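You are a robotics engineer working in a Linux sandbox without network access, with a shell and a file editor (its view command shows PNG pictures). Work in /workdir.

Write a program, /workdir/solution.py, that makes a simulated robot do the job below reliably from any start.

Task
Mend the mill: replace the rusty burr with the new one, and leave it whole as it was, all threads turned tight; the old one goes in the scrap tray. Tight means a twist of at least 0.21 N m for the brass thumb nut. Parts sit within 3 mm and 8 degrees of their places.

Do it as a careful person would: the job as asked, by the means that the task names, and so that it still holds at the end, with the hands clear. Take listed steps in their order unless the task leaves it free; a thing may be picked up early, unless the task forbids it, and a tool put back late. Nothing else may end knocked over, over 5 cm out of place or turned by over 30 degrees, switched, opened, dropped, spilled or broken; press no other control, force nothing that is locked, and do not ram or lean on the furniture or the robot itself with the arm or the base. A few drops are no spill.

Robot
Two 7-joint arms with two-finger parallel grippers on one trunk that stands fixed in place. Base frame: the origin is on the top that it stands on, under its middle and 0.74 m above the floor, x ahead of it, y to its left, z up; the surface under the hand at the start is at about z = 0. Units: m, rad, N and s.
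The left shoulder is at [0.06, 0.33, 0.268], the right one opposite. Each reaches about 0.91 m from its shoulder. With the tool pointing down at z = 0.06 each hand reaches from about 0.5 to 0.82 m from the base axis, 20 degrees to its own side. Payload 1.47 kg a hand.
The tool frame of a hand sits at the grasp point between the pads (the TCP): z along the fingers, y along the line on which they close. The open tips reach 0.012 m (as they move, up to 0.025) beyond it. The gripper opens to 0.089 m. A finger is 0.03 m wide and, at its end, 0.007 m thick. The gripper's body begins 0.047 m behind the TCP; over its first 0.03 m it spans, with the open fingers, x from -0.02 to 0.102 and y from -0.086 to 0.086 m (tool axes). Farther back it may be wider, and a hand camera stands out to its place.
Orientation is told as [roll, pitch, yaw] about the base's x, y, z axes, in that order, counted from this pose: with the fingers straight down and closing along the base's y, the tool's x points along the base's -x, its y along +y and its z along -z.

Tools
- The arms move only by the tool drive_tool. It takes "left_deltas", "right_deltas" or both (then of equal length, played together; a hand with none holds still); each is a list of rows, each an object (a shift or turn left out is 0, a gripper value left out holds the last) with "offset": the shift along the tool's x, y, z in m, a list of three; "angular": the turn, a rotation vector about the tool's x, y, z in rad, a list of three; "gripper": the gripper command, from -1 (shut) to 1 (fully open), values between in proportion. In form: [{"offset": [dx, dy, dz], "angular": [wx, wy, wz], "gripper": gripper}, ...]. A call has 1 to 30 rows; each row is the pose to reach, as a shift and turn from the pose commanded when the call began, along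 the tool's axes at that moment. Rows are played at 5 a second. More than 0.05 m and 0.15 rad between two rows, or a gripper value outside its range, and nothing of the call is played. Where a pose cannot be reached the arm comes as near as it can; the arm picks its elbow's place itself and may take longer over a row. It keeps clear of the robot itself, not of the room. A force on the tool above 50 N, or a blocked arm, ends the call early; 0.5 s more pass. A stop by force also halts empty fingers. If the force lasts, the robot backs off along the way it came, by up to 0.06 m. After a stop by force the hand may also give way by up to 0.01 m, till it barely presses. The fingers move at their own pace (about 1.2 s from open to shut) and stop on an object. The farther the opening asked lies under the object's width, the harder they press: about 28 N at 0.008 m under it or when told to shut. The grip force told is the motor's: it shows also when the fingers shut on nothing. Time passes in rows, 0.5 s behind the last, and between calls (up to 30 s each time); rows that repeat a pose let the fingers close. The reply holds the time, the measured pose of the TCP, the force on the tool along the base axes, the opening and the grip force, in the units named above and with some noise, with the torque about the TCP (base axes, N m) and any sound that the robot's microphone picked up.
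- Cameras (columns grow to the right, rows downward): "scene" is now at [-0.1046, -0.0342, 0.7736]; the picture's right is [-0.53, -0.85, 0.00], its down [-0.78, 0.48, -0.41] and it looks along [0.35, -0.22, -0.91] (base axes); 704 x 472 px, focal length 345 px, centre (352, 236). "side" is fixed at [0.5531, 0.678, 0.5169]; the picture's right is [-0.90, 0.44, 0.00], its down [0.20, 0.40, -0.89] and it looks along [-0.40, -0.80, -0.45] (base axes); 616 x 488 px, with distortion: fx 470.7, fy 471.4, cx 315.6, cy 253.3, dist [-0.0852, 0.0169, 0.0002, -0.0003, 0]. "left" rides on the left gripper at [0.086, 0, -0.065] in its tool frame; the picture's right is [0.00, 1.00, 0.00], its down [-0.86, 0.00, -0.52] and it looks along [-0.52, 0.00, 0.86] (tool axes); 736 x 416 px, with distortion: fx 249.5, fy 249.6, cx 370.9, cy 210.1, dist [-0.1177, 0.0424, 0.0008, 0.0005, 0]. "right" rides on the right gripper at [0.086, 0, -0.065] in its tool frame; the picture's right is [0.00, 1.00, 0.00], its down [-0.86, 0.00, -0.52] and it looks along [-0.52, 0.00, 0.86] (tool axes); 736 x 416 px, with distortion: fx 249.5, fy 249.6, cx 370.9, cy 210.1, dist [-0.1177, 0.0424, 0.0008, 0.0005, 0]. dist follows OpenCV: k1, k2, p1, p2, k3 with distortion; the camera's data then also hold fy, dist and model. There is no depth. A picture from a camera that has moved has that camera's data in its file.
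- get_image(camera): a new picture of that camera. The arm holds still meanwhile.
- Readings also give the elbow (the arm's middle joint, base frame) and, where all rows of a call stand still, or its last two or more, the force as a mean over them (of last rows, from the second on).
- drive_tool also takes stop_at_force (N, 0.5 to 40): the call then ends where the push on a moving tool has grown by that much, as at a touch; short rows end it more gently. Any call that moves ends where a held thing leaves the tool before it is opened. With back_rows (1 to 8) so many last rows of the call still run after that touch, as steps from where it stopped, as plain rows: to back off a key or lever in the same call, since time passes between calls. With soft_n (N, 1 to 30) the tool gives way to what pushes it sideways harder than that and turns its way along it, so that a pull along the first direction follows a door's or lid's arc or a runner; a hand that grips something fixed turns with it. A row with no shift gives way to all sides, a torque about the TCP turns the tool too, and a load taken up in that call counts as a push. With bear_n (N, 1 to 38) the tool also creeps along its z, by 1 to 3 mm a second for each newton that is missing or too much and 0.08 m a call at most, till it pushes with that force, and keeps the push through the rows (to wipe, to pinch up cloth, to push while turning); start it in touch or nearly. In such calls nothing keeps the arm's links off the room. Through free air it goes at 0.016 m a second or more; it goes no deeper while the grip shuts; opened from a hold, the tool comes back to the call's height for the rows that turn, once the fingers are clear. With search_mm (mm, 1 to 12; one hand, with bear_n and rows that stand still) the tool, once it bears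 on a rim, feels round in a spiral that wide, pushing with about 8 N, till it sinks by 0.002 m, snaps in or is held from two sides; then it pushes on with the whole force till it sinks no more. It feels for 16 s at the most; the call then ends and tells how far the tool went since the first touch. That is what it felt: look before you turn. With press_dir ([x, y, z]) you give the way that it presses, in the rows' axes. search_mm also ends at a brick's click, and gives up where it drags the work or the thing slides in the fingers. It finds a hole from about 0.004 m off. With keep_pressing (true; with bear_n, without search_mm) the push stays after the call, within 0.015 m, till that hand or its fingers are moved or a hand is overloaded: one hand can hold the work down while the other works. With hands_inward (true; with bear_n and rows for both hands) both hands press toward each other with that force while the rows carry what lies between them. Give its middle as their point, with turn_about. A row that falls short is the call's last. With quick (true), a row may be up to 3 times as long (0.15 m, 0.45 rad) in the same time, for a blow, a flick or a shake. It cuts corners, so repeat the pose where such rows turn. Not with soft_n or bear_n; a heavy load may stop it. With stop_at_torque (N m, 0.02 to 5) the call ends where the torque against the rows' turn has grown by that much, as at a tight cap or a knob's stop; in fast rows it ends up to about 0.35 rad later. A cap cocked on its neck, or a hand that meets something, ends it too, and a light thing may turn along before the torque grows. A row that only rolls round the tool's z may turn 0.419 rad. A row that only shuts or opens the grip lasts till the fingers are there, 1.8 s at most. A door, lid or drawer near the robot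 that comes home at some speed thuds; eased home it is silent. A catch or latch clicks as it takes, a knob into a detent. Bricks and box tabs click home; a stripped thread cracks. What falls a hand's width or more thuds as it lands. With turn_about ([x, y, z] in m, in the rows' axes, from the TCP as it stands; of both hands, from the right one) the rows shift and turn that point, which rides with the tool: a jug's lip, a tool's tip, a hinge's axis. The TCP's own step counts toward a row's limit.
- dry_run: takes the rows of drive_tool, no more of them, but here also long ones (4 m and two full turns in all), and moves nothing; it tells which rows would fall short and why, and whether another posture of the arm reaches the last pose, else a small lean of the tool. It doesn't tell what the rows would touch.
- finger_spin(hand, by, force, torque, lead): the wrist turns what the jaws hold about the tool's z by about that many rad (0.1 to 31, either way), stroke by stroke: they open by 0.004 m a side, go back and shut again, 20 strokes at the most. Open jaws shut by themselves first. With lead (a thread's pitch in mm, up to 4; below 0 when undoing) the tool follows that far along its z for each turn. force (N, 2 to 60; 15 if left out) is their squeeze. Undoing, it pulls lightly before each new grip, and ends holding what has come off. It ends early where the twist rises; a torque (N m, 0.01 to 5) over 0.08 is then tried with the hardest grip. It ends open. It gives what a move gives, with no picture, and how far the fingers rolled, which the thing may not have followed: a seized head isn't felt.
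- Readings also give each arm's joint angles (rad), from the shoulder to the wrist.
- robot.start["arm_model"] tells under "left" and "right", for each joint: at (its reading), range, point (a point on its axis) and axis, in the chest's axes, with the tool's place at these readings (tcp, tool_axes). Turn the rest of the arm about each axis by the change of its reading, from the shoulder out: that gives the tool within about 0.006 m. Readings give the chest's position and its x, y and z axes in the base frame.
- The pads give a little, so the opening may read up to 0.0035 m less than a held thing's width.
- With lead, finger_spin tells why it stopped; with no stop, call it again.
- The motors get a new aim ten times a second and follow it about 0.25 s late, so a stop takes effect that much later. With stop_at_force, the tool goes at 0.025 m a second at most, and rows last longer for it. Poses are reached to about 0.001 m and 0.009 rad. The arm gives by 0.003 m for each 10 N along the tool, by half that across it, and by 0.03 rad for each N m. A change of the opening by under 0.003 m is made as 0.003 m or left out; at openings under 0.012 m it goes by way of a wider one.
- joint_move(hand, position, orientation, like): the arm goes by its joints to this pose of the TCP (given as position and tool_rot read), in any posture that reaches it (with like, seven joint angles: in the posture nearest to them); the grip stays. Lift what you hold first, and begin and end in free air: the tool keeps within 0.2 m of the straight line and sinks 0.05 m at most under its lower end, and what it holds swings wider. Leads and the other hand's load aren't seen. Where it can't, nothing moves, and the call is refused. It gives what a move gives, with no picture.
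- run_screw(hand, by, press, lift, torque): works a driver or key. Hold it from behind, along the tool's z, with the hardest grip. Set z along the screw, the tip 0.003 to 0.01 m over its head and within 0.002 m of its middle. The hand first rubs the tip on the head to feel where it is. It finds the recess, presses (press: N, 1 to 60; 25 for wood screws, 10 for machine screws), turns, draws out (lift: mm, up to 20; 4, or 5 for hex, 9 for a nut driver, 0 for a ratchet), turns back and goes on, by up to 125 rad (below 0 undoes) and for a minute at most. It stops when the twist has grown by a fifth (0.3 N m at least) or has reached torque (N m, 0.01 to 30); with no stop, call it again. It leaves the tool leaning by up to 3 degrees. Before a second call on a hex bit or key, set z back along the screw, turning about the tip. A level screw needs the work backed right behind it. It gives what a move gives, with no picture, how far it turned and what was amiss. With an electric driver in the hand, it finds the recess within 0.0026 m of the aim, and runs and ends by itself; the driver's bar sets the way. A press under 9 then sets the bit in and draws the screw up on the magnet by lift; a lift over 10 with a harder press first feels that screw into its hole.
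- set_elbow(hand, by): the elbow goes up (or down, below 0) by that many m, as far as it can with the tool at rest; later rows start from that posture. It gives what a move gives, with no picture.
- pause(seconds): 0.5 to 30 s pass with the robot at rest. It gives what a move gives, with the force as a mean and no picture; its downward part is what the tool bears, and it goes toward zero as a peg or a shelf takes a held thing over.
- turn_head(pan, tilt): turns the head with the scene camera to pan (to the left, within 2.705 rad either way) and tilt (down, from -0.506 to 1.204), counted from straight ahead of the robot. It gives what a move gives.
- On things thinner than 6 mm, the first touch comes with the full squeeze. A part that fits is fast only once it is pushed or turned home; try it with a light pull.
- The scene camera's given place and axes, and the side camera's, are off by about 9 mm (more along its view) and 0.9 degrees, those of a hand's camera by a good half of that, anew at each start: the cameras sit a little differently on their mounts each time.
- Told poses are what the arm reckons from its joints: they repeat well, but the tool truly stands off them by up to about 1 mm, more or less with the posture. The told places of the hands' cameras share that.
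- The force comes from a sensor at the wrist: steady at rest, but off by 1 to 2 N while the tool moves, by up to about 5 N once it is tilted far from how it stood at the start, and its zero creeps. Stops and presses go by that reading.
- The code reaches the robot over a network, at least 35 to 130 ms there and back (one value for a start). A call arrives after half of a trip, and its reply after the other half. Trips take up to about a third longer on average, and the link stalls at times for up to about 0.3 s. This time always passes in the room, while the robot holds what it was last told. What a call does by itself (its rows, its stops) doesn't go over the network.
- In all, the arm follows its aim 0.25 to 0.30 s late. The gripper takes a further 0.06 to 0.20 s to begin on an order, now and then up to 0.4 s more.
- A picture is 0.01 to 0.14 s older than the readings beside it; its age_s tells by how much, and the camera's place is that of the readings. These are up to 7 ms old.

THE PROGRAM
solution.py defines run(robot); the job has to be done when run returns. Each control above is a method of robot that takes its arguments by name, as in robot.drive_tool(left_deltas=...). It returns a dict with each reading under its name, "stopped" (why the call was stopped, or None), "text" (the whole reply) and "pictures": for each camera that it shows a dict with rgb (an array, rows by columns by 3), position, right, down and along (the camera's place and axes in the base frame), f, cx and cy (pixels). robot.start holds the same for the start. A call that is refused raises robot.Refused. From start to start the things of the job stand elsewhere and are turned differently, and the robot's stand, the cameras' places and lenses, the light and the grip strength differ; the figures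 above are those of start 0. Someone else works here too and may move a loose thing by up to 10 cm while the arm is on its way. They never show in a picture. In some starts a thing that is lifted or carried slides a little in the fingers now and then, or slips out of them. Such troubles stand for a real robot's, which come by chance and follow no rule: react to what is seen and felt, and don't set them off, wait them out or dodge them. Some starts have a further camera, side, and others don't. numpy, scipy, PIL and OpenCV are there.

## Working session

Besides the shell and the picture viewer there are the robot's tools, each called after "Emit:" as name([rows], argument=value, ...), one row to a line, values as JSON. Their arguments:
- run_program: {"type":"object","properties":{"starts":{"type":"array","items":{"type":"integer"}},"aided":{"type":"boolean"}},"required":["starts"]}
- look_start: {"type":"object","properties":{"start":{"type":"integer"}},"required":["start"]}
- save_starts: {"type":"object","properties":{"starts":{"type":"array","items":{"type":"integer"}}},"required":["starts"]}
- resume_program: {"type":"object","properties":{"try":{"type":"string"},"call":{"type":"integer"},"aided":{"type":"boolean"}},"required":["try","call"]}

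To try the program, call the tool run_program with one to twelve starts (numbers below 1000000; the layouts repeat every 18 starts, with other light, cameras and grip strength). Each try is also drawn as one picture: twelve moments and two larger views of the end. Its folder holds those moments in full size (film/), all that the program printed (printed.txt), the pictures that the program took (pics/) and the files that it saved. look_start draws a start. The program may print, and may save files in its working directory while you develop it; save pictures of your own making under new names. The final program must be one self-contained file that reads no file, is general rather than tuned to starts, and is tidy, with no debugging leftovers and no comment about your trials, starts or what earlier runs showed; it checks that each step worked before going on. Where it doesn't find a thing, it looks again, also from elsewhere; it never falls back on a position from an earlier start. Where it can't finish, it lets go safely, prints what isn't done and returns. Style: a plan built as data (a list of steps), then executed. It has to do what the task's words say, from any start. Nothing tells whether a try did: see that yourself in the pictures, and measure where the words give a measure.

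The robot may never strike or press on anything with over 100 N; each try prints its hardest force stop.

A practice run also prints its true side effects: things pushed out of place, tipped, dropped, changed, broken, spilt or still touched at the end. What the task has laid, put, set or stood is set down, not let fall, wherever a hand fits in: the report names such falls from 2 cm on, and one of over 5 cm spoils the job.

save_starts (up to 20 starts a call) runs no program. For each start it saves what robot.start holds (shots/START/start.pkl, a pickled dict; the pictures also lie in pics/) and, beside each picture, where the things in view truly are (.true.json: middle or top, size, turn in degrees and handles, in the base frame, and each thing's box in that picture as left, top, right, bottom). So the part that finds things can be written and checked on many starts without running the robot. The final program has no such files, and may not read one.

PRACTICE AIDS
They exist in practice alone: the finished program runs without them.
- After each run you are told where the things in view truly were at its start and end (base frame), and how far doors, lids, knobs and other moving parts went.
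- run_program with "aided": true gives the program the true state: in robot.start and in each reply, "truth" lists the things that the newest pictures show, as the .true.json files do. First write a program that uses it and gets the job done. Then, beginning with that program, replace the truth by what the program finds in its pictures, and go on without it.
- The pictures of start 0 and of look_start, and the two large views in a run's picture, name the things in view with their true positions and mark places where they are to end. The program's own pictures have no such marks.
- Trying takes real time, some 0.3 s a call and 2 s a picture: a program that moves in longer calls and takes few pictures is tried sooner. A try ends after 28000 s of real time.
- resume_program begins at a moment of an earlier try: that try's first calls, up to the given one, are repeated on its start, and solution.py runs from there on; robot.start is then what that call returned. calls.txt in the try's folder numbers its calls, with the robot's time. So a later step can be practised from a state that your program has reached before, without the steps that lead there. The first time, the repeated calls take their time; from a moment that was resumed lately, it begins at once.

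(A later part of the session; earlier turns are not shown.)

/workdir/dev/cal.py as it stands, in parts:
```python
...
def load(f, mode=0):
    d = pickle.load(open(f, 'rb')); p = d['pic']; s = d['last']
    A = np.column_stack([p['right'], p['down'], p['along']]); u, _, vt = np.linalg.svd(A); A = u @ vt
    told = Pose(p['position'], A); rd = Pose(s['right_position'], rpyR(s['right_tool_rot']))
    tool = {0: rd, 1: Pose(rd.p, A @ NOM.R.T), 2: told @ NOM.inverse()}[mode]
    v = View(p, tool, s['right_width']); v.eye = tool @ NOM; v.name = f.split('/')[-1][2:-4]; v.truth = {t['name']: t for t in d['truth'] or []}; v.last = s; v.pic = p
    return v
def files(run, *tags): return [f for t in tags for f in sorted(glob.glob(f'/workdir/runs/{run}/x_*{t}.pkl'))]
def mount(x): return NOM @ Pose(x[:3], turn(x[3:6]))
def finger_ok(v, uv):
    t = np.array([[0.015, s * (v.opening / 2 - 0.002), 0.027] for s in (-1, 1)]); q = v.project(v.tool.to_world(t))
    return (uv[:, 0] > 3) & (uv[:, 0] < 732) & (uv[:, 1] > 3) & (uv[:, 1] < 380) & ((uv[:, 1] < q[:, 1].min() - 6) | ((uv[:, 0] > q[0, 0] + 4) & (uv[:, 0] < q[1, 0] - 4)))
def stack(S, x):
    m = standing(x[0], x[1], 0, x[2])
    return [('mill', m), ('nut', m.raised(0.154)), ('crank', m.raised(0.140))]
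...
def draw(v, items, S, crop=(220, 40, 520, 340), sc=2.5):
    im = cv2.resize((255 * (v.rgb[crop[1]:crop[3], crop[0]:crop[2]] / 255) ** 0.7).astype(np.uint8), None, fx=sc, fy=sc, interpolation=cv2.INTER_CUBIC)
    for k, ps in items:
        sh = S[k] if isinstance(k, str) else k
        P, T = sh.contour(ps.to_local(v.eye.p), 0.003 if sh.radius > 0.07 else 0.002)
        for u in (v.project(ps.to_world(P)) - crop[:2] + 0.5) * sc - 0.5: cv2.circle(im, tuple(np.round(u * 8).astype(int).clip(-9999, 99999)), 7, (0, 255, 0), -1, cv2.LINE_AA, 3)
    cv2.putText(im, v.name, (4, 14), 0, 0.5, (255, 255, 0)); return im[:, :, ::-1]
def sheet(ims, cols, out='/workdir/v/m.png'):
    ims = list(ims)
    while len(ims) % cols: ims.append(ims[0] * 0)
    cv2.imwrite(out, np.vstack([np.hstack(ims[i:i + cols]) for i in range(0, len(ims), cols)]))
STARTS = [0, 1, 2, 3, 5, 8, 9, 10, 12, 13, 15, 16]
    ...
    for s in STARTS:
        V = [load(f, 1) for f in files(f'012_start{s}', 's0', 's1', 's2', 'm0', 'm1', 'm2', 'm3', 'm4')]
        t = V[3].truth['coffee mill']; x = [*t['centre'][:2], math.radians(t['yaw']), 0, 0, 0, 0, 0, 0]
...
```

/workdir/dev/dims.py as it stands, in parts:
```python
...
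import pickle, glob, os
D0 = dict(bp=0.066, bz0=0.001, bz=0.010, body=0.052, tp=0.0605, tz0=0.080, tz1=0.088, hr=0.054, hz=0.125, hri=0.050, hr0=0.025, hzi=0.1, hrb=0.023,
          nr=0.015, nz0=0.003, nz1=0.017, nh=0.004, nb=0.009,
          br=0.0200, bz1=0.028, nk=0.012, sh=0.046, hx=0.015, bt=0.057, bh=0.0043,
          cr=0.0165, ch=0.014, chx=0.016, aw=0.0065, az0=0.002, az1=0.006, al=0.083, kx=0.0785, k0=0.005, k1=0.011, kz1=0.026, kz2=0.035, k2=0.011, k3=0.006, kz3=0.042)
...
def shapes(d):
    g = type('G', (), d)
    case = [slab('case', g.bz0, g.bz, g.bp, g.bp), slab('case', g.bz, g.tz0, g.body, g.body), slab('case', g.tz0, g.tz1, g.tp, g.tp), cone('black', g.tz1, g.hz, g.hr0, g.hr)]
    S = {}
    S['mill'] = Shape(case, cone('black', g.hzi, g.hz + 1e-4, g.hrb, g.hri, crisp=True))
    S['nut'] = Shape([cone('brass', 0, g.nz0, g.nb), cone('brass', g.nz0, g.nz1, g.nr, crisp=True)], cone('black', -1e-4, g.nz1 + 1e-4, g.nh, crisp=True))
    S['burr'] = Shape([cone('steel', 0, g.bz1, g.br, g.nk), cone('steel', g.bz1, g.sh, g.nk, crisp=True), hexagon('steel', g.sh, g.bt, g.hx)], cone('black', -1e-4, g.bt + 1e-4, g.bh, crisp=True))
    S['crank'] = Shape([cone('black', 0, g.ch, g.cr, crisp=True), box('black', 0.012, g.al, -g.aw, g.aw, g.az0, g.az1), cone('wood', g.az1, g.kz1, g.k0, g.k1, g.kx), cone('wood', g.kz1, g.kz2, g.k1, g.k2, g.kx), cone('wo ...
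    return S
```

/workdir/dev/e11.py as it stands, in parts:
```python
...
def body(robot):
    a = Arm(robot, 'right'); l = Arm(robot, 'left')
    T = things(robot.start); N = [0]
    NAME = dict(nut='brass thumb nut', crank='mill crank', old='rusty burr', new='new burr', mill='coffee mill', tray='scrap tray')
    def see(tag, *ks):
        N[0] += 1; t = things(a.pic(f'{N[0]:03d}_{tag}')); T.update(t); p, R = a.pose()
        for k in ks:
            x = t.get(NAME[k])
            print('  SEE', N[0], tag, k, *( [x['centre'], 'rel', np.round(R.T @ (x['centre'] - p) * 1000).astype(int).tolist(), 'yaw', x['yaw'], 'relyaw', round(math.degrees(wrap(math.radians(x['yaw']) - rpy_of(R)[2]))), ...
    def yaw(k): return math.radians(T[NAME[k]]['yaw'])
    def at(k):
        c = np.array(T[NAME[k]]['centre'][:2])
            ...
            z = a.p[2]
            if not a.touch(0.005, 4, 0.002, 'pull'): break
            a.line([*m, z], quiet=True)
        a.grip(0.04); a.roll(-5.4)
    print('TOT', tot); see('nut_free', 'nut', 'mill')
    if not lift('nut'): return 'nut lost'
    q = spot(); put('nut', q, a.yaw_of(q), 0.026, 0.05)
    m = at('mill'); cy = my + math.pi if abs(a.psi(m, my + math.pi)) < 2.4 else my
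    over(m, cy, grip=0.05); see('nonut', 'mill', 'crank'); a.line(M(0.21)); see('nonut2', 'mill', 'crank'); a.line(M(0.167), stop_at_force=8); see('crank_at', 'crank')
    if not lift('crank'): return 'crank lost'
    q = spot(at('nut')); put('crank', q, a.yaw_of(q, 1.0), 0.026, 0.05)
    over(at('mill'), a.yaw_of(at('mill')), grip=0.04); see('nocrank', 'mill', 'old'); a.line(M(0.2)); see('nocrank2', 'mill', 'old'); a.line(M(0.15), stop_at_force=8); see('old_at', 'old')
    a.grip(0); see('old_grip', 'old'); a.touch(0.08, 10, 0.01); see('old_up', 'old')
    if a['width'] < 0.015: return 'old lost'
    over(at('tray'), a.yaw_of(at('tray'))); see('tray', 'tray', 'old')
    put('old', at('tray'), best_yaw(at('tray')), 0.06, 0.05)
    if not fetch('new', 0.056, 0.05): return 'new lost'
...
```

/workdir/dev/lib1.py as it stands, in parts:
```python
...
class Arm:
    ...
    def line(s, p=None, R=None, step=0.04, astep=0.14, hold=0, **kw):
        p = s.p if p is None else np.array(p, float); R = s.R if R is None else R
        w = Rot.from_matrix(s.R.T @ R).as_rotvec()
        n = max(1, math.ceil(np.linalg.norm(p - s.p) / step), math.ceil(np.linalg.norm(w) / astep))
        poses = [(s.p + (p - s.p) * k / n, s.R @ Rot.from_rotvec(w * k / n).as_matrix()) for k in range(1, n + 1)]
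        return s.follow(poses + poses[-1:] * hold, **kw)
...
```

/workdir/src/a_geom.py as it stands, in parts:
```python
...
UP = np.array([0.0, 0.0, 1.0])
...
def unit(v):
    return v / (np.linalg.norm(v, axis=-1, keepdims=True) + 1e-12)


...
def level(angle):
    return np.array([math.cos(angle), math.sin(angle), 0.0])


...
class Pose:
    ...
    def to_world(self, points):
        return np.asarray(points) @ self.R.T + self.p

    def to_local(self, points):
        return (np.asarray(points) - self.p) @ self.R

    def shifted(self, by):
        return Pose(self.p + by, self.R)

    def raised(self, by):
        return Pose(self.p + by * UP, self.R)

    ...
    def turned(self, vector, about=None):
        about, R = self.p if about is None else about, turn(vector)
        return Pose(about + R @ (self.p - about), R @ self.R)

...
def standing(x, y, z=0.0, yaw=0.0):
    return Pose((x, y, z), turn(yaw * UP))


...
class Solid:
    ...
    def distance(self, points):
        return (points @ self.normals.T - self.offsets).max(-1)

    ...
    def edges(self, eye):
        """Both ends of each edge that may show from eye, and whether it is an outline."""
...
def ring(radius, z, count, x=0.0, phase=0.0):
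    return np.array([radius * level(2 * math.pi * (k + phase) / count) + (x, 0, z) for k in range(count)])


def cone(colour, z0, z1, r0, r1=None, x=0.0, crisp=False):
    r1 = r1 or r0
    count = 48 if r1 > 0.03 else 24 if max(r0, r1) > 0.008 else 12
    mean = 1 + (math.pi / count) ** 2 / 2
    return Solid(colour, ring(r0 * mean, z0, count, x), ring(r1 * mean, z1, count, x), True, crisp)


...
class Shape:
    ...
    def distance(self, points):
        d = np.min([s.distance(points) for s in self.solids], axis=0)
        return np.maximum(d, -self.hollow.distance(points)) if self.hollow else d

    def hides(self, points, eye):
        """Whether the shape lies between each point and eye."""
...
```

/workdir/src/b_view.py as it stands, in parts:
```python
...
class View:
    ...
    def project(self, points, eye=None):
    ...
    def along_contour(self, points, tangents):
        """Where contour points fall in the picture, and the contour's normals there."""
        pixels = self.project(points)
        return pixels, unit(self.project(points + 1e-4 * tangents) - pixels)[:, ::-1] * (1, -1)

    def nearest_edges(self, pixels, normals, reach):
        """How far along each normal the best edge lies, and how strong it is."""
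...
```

View /workdir/v/m.png

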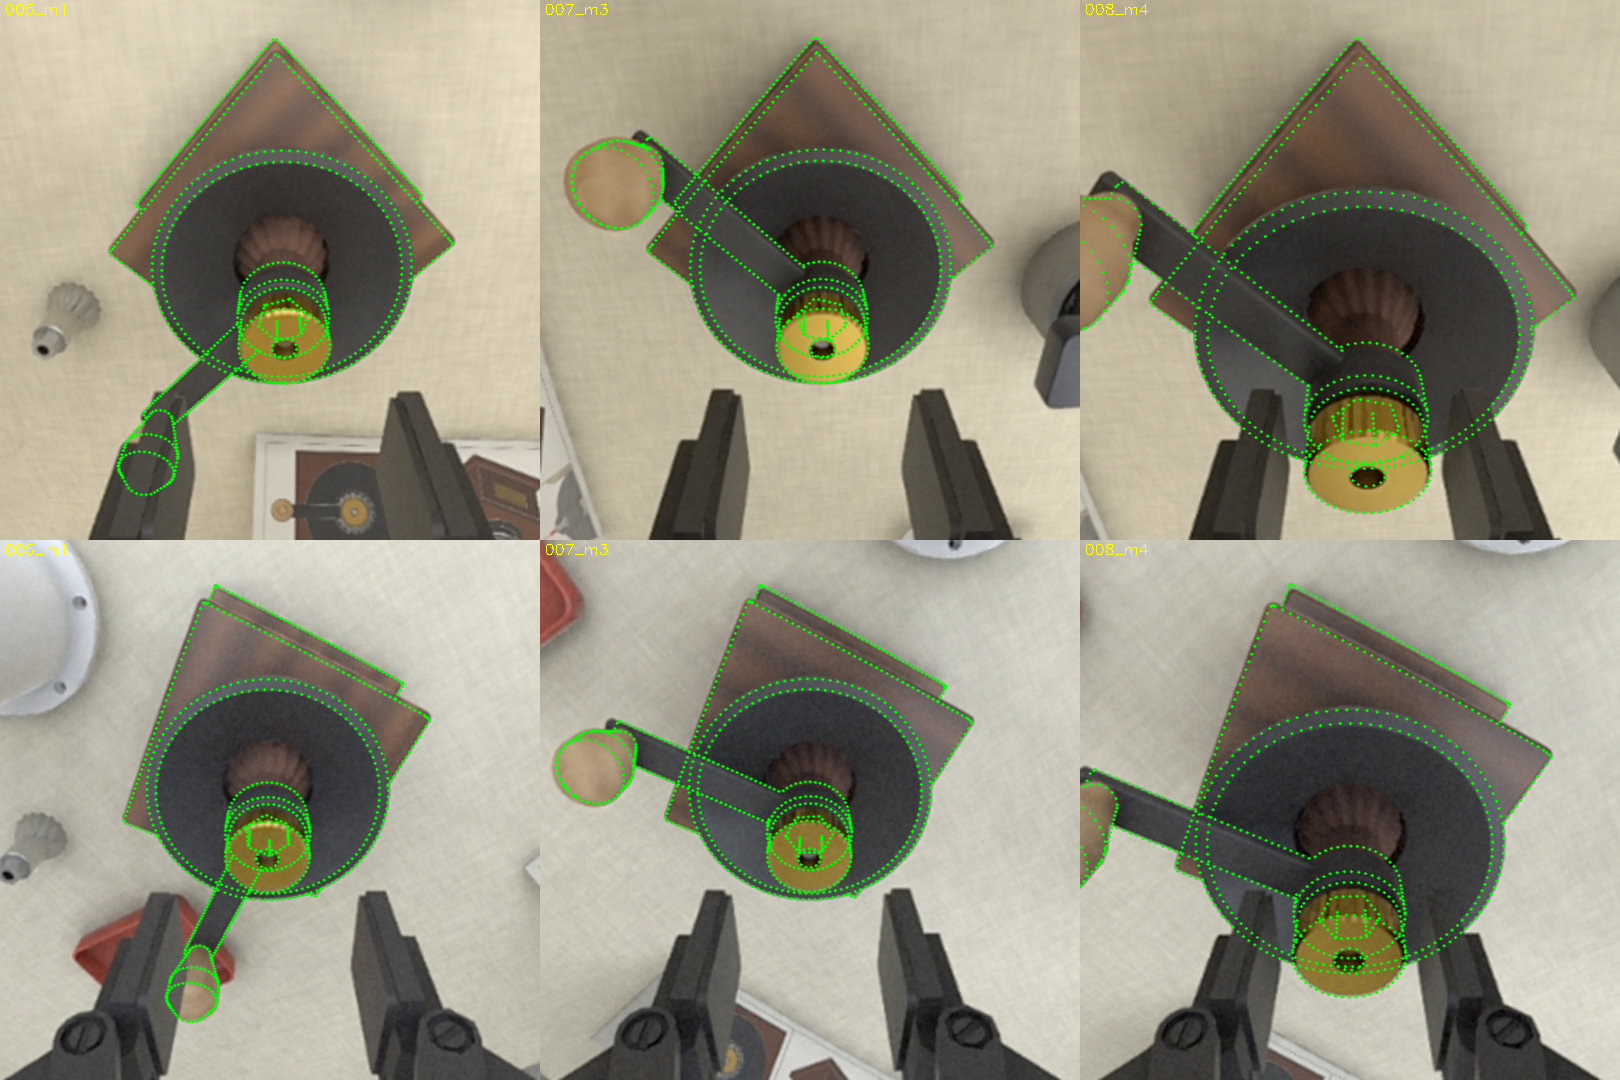

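```bash
cd /workdir/dev && python - <<'E'
s=open('dims.py').read()
s=s.replace("cone('black', g.tz1, g.hz, g.hr0, g.hr)]","cone('black', g.tz1, g.hl, g.hr0, g.hr), cone('black', g.hl, g.hz, g.hr)]").replace("hz=0.125,","hz=0.125, hl=0.122,")
open('dims.py','w').write(s)
E
cat > fitdims.py <<'E'
from cal import *
import sys
MODE = int(sys.argv[1]); FREE = int(sys.argv[2])
def contour_ix(sh, eye, step):
    parts = sh.solids + [sh.hollow]; base = np.cumsum([0] + [len(s.corners) for s in parts]); C = np.vstack([s.corners for s in parts])
    I, J = np.concatenate([np.array(s.edges(eye)) + b for s, b in zip(parts, base)], axis=1)
    ln = np.linalg.norm(C[J] - C[I], axis=1); tot = np.cumsum(ln); run = np.arange(step / 2, tot[-1], step); k = np.searchsorted(tot, run)
    f = 1 - (tot[k] - run) / ln[k]; I, J = I[k], J[k]; P = C[I] + f[:, None] * (C[J] - C[I])
    keep = (abs(sh.distance(P)) < 0.0002) & ~sh.hides(P, eye)
    return P[keep], unit(C[J] - C[I])[keep], I[keep], J[keep], f[keep]
allc = lambda sh: np.vstack([s.corners for s in sh.solids + [sh.hollow]])
cal = pickle.load(open('cal.pkl', 'rb')); D = dict(D0)
keys = [k for k in D if k not in ('body', 'hr0', 'hzi', 'hrb', 'nb', 'bz0')] if FREE else []
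data = {}
for s in STARTS:
    run = f'012_start{s}'; x = cal[s]; objs = {'mill': standing(x[0], x[1], 0, x[2])}; vs = []
    for f in files(run, 's0', 's1', 's2', 'm0', 'm1', 'm2', 'm3', 'm4'): vs.append((load(f, MODE), [('mill', 'mill', 0), ('nut', 'mill', 0.154), ('crank', 'mill', 0.14)]))
    for k, name, tags in (('nut', 'brass thumb nut', ['nut_put', 'nut_far', 'nut_mid', 'nut_near', 'nut_at']), ('crank', 'mill crank', ['crank_put', 'crank_far', 'crank_mid', 'crank_near', 'crank_at']), ('burr', 'new burr', ['new_far', 'new_mid', 'new_near', 'new_at'])):
        V = [load(f, MODE) for f in files(run, *tags)]; V = [v for v in V if name in v.truth and v.truth[name]['tilt'] == 0 and v.truth[name]['centre'][2] < 0.04]
        if not V: continue
        t = V[-1].truth[name]; V = [v for v in V if v.truth[name]['centre'] == t['centre'] and v.truth[name]['yaw'] == t['yaw']]
        y = math.radians(t['yaw']); c = np.array(t['centre']) - (0.0365 * level(y) if k == 'crank' else 0)
        objs[k] = standing(c[0], c[1], 0, y); vs += [(v, [(k, k, 0)]) for v in V]
    data[s] = dict(m=x[3:].copy(), objs=objs, vs=vs)
for it, L in enumerate((4, 3, 2.5, 2, 2, 1.5, 1.5, 1.5, 1.5)):
    S = shapes(D); dC = {k: [] for k in S}
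    for key in keys:
        S2 = shapes({**D, key: D[key] + 1e-5})
        for k in S: dC[k].append((allc(S2[k]) - allc(S[k])) / 1e-5)
    nd = len(keys); N = nd + 18 * len(data); H = np.zeros((N, N)); b = np.zeros(N); R = {}
    for si, (s, d) in enumerate(data.items()):
        o = nd + 18 * si; on = list(d['objs'])
        for v, items in d['vs']:
            v.eye = v.tool @ mount(d['m']); st = [(k, d['objs'][n].raised(z), n) for k, n, z in items]
            for i, (k, ps, n_) in enumerate(st):
                P, T, I, J, f = contour_ix(S[k], ps.to_local(v.eye.p), 0.004 if k == 'mill' else 0.0015); W = ps.to_world(P); uv, n = v.along_contour(W, T @ ps.R.T); ok = finger_ok(v, uv)
                for j, (k2, p2, _) in enumerate(st):
                    if j != i: ok &= ~S[k2].hides(p2.to_local(W), p2.to_local(v.eye.p))
                if ok.sum() < 3: continue
                P, I, J, f, W, uv, n = (a[ok] for a in (P, I, J, f, W, uv, n)); e, g = v.nearest_edges(uv, n, L)
                G = np.stack([((v.project(W + 1e-5 * a) - uv) * n).sum(1) / 1e-5 for a in np.eye(3)], 1)
                Jm = np.stack([((v.project(W, v.tool @ mount(d['m'] + 1e-5 * a)) - uv) * n).sum(1) / 1e-5 for a in np.eye(6)], 1)
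                Jo = np.column_stack([G[:, 0], G[:, 1], (np.cross(UP, W - ps.p) * G).sum(1)])
                Jd = np.stack([(((c[I] * (1 - f[:, None]) + c[J] * f[:, None]) @ ps.R.T) * G).sum(1) for c in dC[k]], 1) if nd else np.zeros((len(P), 0))
                Jf = np.hstack([Jd, Jm, Jo]); ix = np.r_[np.arange(nd), o + np.arange(6), o + 6 + 3 * on.index(n_) + np.arange(3)]
                w0 = np.clip((g - 3) / 15, 0, 1) ** 2; w = w0 / (1 + (e / (L / 3)) ** 2)
                H[np.ix_(ix, ix)] += Jf.T @ (Jf * w[:, None]); b[ix] += Jf.T @ (w * e); R.setdefault(k + ('' if n_ == k else '@'), []).append(abs(e[w0 > 0.9]))
    H += np.diag([1e7] * nd + [1e4] * (N - nd)); x = np.linalg.solve(H, b) * 1.3
    for key, dx in zip(keys, x): D[key] += dx
    for si, (s, d) in enumerate(data.items()):
        y = x[nd + 18 * si:]; d['m'] += y[:6]
        for j, n_ in enumerate(d['objs']): q = y[6 + 3 * j:]; d['objs'][n_] = d['objs'][n_].shifted((q[0], q[1], 0)).turned(q[2] * UP)
print('mode', MODE, {k: round(float(np.median(np.concatenate(r))), 3) for k, r in R.items()})
if FREE: print({k: round(float(v) * 1000, 2) for k, v in D.items()}); pickle.dump(D, open('D.pkl', 'wb'))
if len(sys.argv) > 3:
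    pickle.dump({s: np.r_[d['objs']['mill'].p[:2], d['objs']['mill'].yaw, d['m']] for s, d in data.items()}, open('cal.pkl', 'wb'))
    ims = []
    for s in (2, 9):
        for v, items in data[s]['vs']:
            if v.name[4:] in ('m4', 'nut_near', 'crank_near', 'new_near'): ims.append(draw(v, [(k, data[s]['objs'][n].raised(z)) for k, n, z in items], S, crop=(270, 70, 470, 350), sc=2))
    sheet(ims, 4)
E
export OMP_NUM_THREADS=1; time python fitdims.py 1 1 save; (python fitdims.py 0 0 & python fitdims.py 2 0; wait)
```

```text
mode 1 {'mill': 0.238, 'crank@': 0.278, 'nut@': 0.382, 'nut': 0.466, 'crank': 0.271, 'burr': 0.291}
{'bp': 65.24, 'bz0': 1.0, 'bz': 10.11, 'body': 52.0, 'tp': 62.48, 'tz0': 80.81, 'tz1': 83.97, 'hr': 54.8, 'hz': 123.54, 'hl': 121.28, 'hri': 49.68, 'hr0': 25.0, 'hzi': 100.0, 'hrb': 23.0, 'nr': 14.86, 'nz0': 4.22, 'nz1': 15.94, 'nh': 4.02, 'nb': 9.0, 'br': 21.06, 'bz1': 26.28, 'nk': 11.47, 'sh': 45.57, 'hx': 15.14, 'bt': 56.48, 'bh': 4.1, 'cr': 15.72, 'ch': 13.26, 'chx': 15.57, 'aw': 6.92, 'az0': 1.16, 'az1': 3.43, 'al': 84.99, 'kx': 79.82, 'k0': 5.18, 'k1': 11.79, 'kz1': 23.74, 'kz2': 34.88, 'k2': 11.75, 'k3': 7.32, 'kz3': 39.92}
mode 2 {'mill': 0.228, 'crank@': 0.258, 'nut@': 0.367, 'nut': 0.447, 'crank': 0.24, 'burr': 0.297}
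real	0m26.491s
user	0m22.247s
sys	0m2.929s
```

View /workdir/v/m.png

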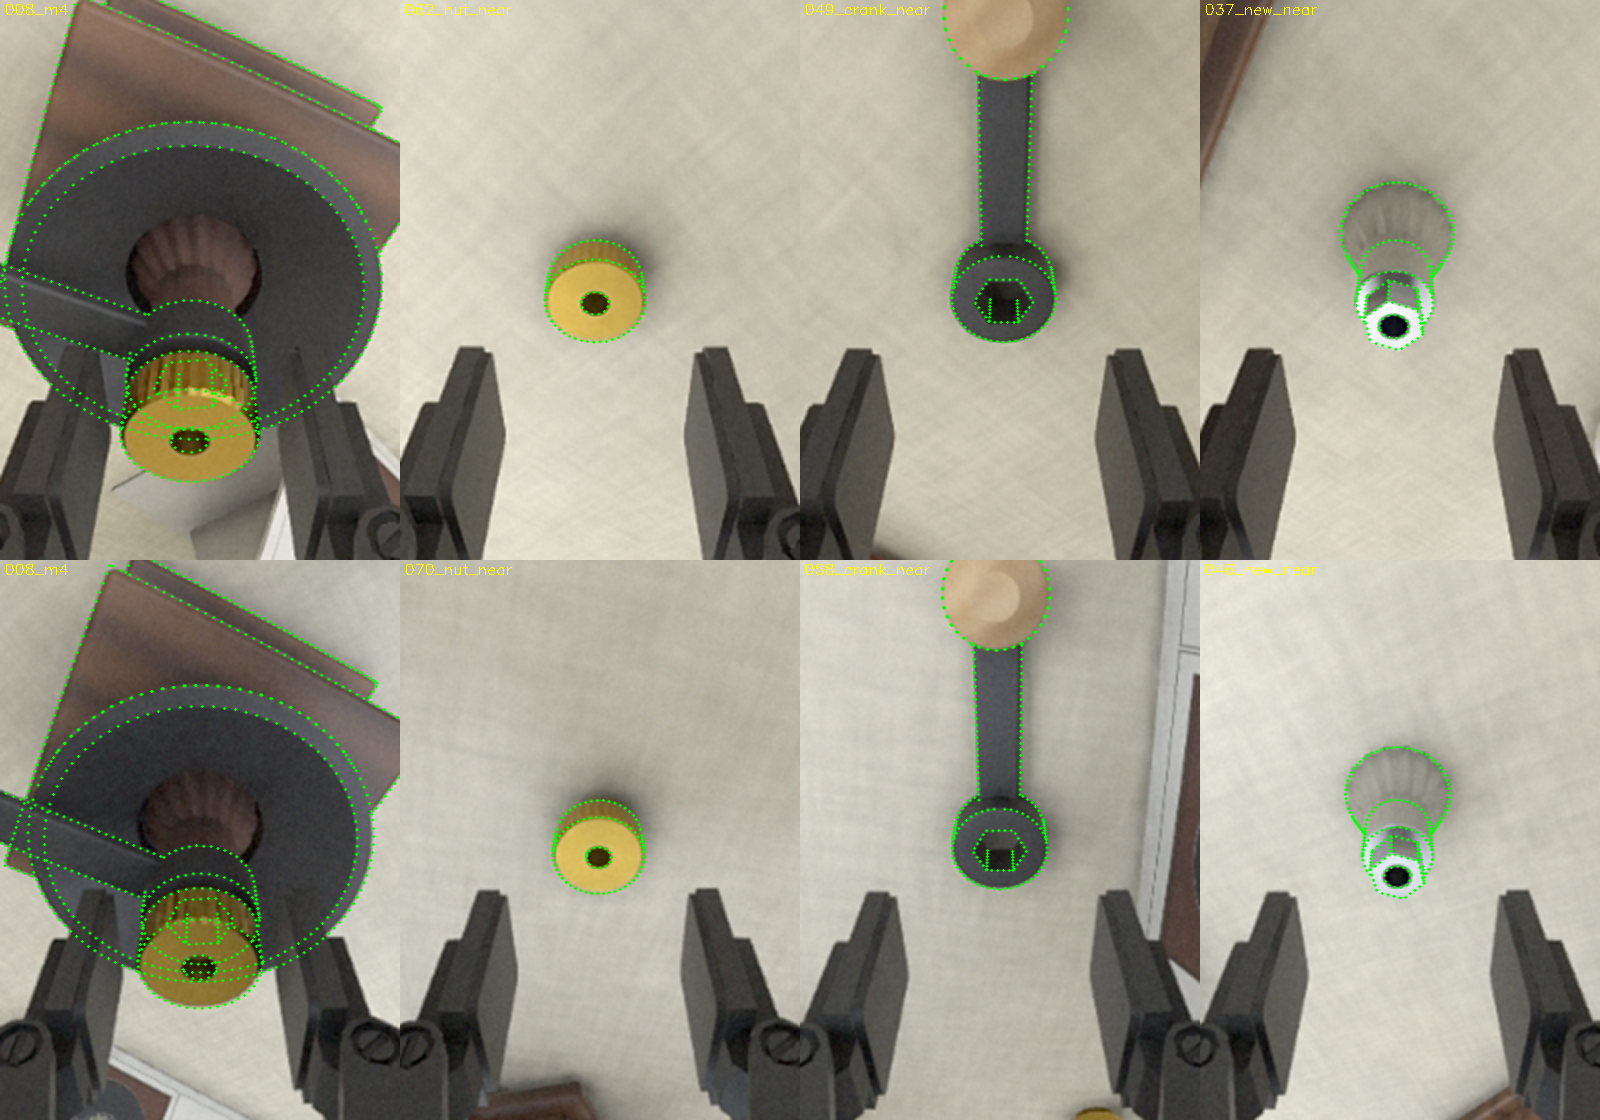

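```bash
cd /workdir/dev && export OMP_NUM_THREADS=1; python fitdims.py 0 0; cat > col.py <<'E'
from cal import *
cal = pickle.load(open('cal.pkl', 'rb')); S = shapes(D0)
def inner(so, step):
    lo, hi = so.corners.min(0), so.corners.max(0)
    g = np.stack(np.meshgrid(*[lo[i] + (np.arange(n) + .5) / n * (hi[i] - lo[i]) for i, n in enumerate(np.maximum(1, np.round((hi - lo) / step)).astype(int))]), -1).reshape(-1, 3)
    return g[so.distance(g) < -0.001]
def px(v, W):
    uv = v.project(W); uv = np.round(uv[finger_ok(v, uv)]).astype(int); return v.smooth[uv[:, 1], uv[:, 0]]
feat = lambda c, t: (lambda l: np.stack([l[:, 1], l[:, 0] - l[:, 1], l[:, 2] - l[:, 1]], 1))(np.log((c + 6) / (t + 6)))
ST = {}
for s in STARTS:
    run = f'012_start{s}'; x = cal[s]
    def L(*tags):
        V = [load(f, 1) for f in files(run, *tags)]
        for v in V: v.eye = v.tool @ mount(x[3:])
        return V
    g = np.stack(np.meshgrid(np.arange(0.15, 0.45, 0.01), np.arange(-0.65, 0.1, 0.01), [0]), -1).reshape(-1, 3)
    V = L('s0', 's1', 's2', 'm1', 'nut_near', 'nut_at'); tb = np.median(px(V[0], g), 0)
    print(s, [np.round(np.median(px(v, g), 0)).astype(int).tolist() for v in V])
    def add(k, c): ST.setdefault(k, []).append(feat(c, tb))
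    m = standing(x[0], x[1], 0, x[2])
    for v in L('s0', 's1', 's2', 'm1', 'm2', 'm3'):
        add('nut@', px(v, m.raised(0.154).to_world(inner(S['nut'].solids[1], 0.003)))); add('knob@', px(v, m.raised(0.14).to_world(inner(S['crank'].solids[3], 0.003))))
        add('case', px(v, m.to_world(inner(S['mill'].solids[0], 0.006)))); add('hopper', px(v, m.to_world(ring(0.04, 0.115, 40))))
    for v in L('s0', 's1', 's2'):
        add('table', px(v, g[(g[:, 0] > 0.3) & (g[:, 1] < -0.56)]))
        add('floor', px(v, g * [-1, 1, 1] - [0.1, 0, 0]))
        if 'scrap tray' in v.truth: add('tray', px(v, np.array(v.truth['scrap tray']['centre']) + np.vstack([ring(r, 0, 20) for r in (0.01, 0.03, 0.045)])))
    for k, name, tags in (('nut', 'brass thumb nut', ['nut_far', 'nut_mid', 'nut_near']), ('crank', 'mill crank', ['crank_far', 'crank_mid', 'crank_near']), ('burr', 'new burr', ['s0', 's1', 'new_far', 'new_mid', 'new_near']), ('rust', 'rusty burr', ['old_put', 'nocrank'])):
        for v in L(*tags):
            t = v.truth.get(name)
            if not t or t['tilt']: continue
            y = math.radians(t['yaw']); sh = S['burr' if k == 'rust' else k]; ps = standing(*(np.array(t['centre']) - (0.0375 * level(y) if k == 'crank' else 0) - sh.middle[2] * UP), y)
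            for so in sh.solids: add(k + '/' + so.colour, px(v, ps.to_world(inner(so, 0.003))))
            if k == 'burr': add('around', px(v, ps.to_world(ring(0.035, 0, 30))))
for k, f in ST.items():
    f = np.vstack(f); print(f'{k:12s}', *[np.percentile(f[:, i], [3, 15, 50, 85, 97]) for i in range(3)])
E
python col.py
```

```text
mode 0 {'mill': 0.243, 'crank@': 0.275, 'nut@': 0.371, 'nut': 0.448, 'crank': 0.274, 'burr': 0.289}
0 [[174, 162, 132], [176, 164, 134], [185, 172, 140], [166, 153, 123], [152, 141, 114], [126, 101, 59]]
1 [[198, 193, 169], [196, 190, 168], [196, 190, 165], [188, 183, 159]]
2 [[188, 180, 157], [184, 176, 153], [192, 184, 159], [187, 179, 156], [203, 195, 172], [210, 202, 178]]
3 [[179, 168, 142], [170, 160, 136], [169, 158, 133], [157, 146, 123], [172, 161, 138], [142, 134, 113]]
5 [[202, 190, 159], [187, 176, 147], [178, 167, 139], [173, 162, 136], [193, 182, 153], [166, 156, 129]]
8 [[201, 181, 146], [188, 169, 137], [205, 185, 148], [168, 149, 119], [181, 163, 130], [173, 156, 125]]
9 [[192, 189, 171], [179, 177, 160], [182, 179, 161], [173, 170, 154], [144, 141, 127], [157, 150, 135]]
10 [[159, 156, 135], [151, 148, 130], [161, 158, 136], [162, 159, 137], [148, 146, 125], [140, 137, 117]]
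12 [[196, 181, 150], [198, 183, 154], [189, 173, 143], [206, 190, 157], [197, 181, 152], [198, 183, 154]]
13 [[167, 156, 129], [164, 154, 127], [162, 151, 124], [158, 146, 118], [156, 146, 119], [167, 155, 124]]
15 [[154, 148, 127], [165, 158, 137], [160, 154, 132], [158, 150, 129]]
16 [[150, 136, 113], [146, 133, 110], [140, 127, 106], [132, 120, 100], [151, 137, 116], [140, 128, 109]]
nut@         [-1.71 -0.91 -0.5   0.04  0.2 ] [0.05 0.15 0.2  0.25 0.31] [-1.27 -1.03 -0.85 -0.67 -0.44]
knob@        [-0.74 -0.59 -0.4  -0.22 -0.08] [0.13 0.15 0.18 0.21 0.23] [-0.3  -0.25 -0.21 -0.17 -0.14]
case         [-2.26 -1.82 -1.45 -1.02 -0.77] [-0.06 -0.04  0.17  0.3   0.36] [-0.29 -0.17  0.02  0.15  0.18]
hopper       [-1.87 -1.69 -1.46 -0.97 -0.15] [-0.07 -0.05 -0.03  0.14  0.25] [-1.01 -0.35  0.14  0.17  0.19]
table        [-1.13 -0.96 -0.04  0.02  0.07] [-0.01 -0.    0.01  0.35  0.44] [-0.11 -0.04 -0.01  0.    0.07]
floor        [-1.14 -0.82 -0.57 -0.19 -0.11] [-0.03 -0.01  0.35  0.4   0.43] [-0.05 -0.03 -0.    0.06  0.2 ]
tray         [-2.01 -1.11 -0.91 -0.76 -0.67] [0.48 0.53 0.61 0.75 0.99] [-0.11  0.01  0.07  0.09  0.11]
nut/brass    [-1.62 -0.59 -0.15 -0.01  0.1 ] [0.14 0.17 0.18 0.21 0.32] [-1.28 -0.9  -0.84 -0.74 -0.61]
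crank/black  [-2.23 -1.58 -1.22 -0.96 -0.3 ] [-0.06 -0.05 -0.03  0.02  0.18] [-0.21 -0.    0.11  0.15  0.17]
crank/wood   [-0.61 -0.5  -0.33 -0.19 -0.12] [0.11 0.15 0.17 0.2  0.22] [-0.26 -0.24 -0.2  -0.17 -0.13]
burr/steel   [-1.03 -0.64 -0.47 -0.12  0.23] [-0.06 -0.05 -0.01  0.01  0.03] [-0.03 -0.01  0.02  0.15  0.17]
around       [-0.43 -0.2  -0.09  0.02  0.18] [-0.05 -0.01 -0.    0.    0.01] [-0.03 -0.01  0.01  0.02  0.15]
rust/steel   [-2.26 -1.96 -1.7  -1.36 -1.12] [0.2  0.29 0.36 0.5  0.57] [-0.26 -0.2  -0.09 -0.02  0.06]
```

```bash
cd /workdir/dev && export OMP_NUM_THREADS=1; cat > t3.py <<'E'
from cal import *
cal = pickle.load(open('cal.pkl', 'rb')); ims = []
for s, tag in ((9, 's0'), (9, 'nut_near'), (9, 'new_up2')):
    v = load(files(f'012_start{s}', tag)[-1]); v.eye = v.tool @ mount(cal[s][3:] + [0, 0, 0, 0, 0, 0])
    Y, Z = np.meshgrid(np.arange(-0.01, 0.1, 0.0002), np.arange(0.035, -0.06, -0.0002))
    uv = v.project(v.tool.to_world(np.stack([0 * Y + 0.015, Y, Z], -1))).astype(np.float32)
    im = (255 * (cv2.remap(v.rgb, uv, None, cv2.INTER_LINEAR) / 255) ** 0.55).astype(np.uint8)
    for k in range(0, 110, 10): cv2.line(im, (k * 5, 0), (k * 5, 475), (0, 160, 255), 1); cv2.putText(im, str(k - 10), (k * 5 + 2, 10), 0, 0.35, (255, 0, 0))
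    for k in range(5, 95, 10): cv2.line(im, (0, k * 5), (550, k * 5), (0, 160, 255), 1); cv2.putText(im, str(35 - k), (2, k * 5 - 2), 0, 0.35, (255, 0, 0))
    cv2.putText(im, str(v.opening), (400, 30), 0, 0.6, (255, 0, 0)); ims.append(im[:, :, ::-1])
sheet(ims, 3)
E
python t3.py
```

```text
(no output)
```

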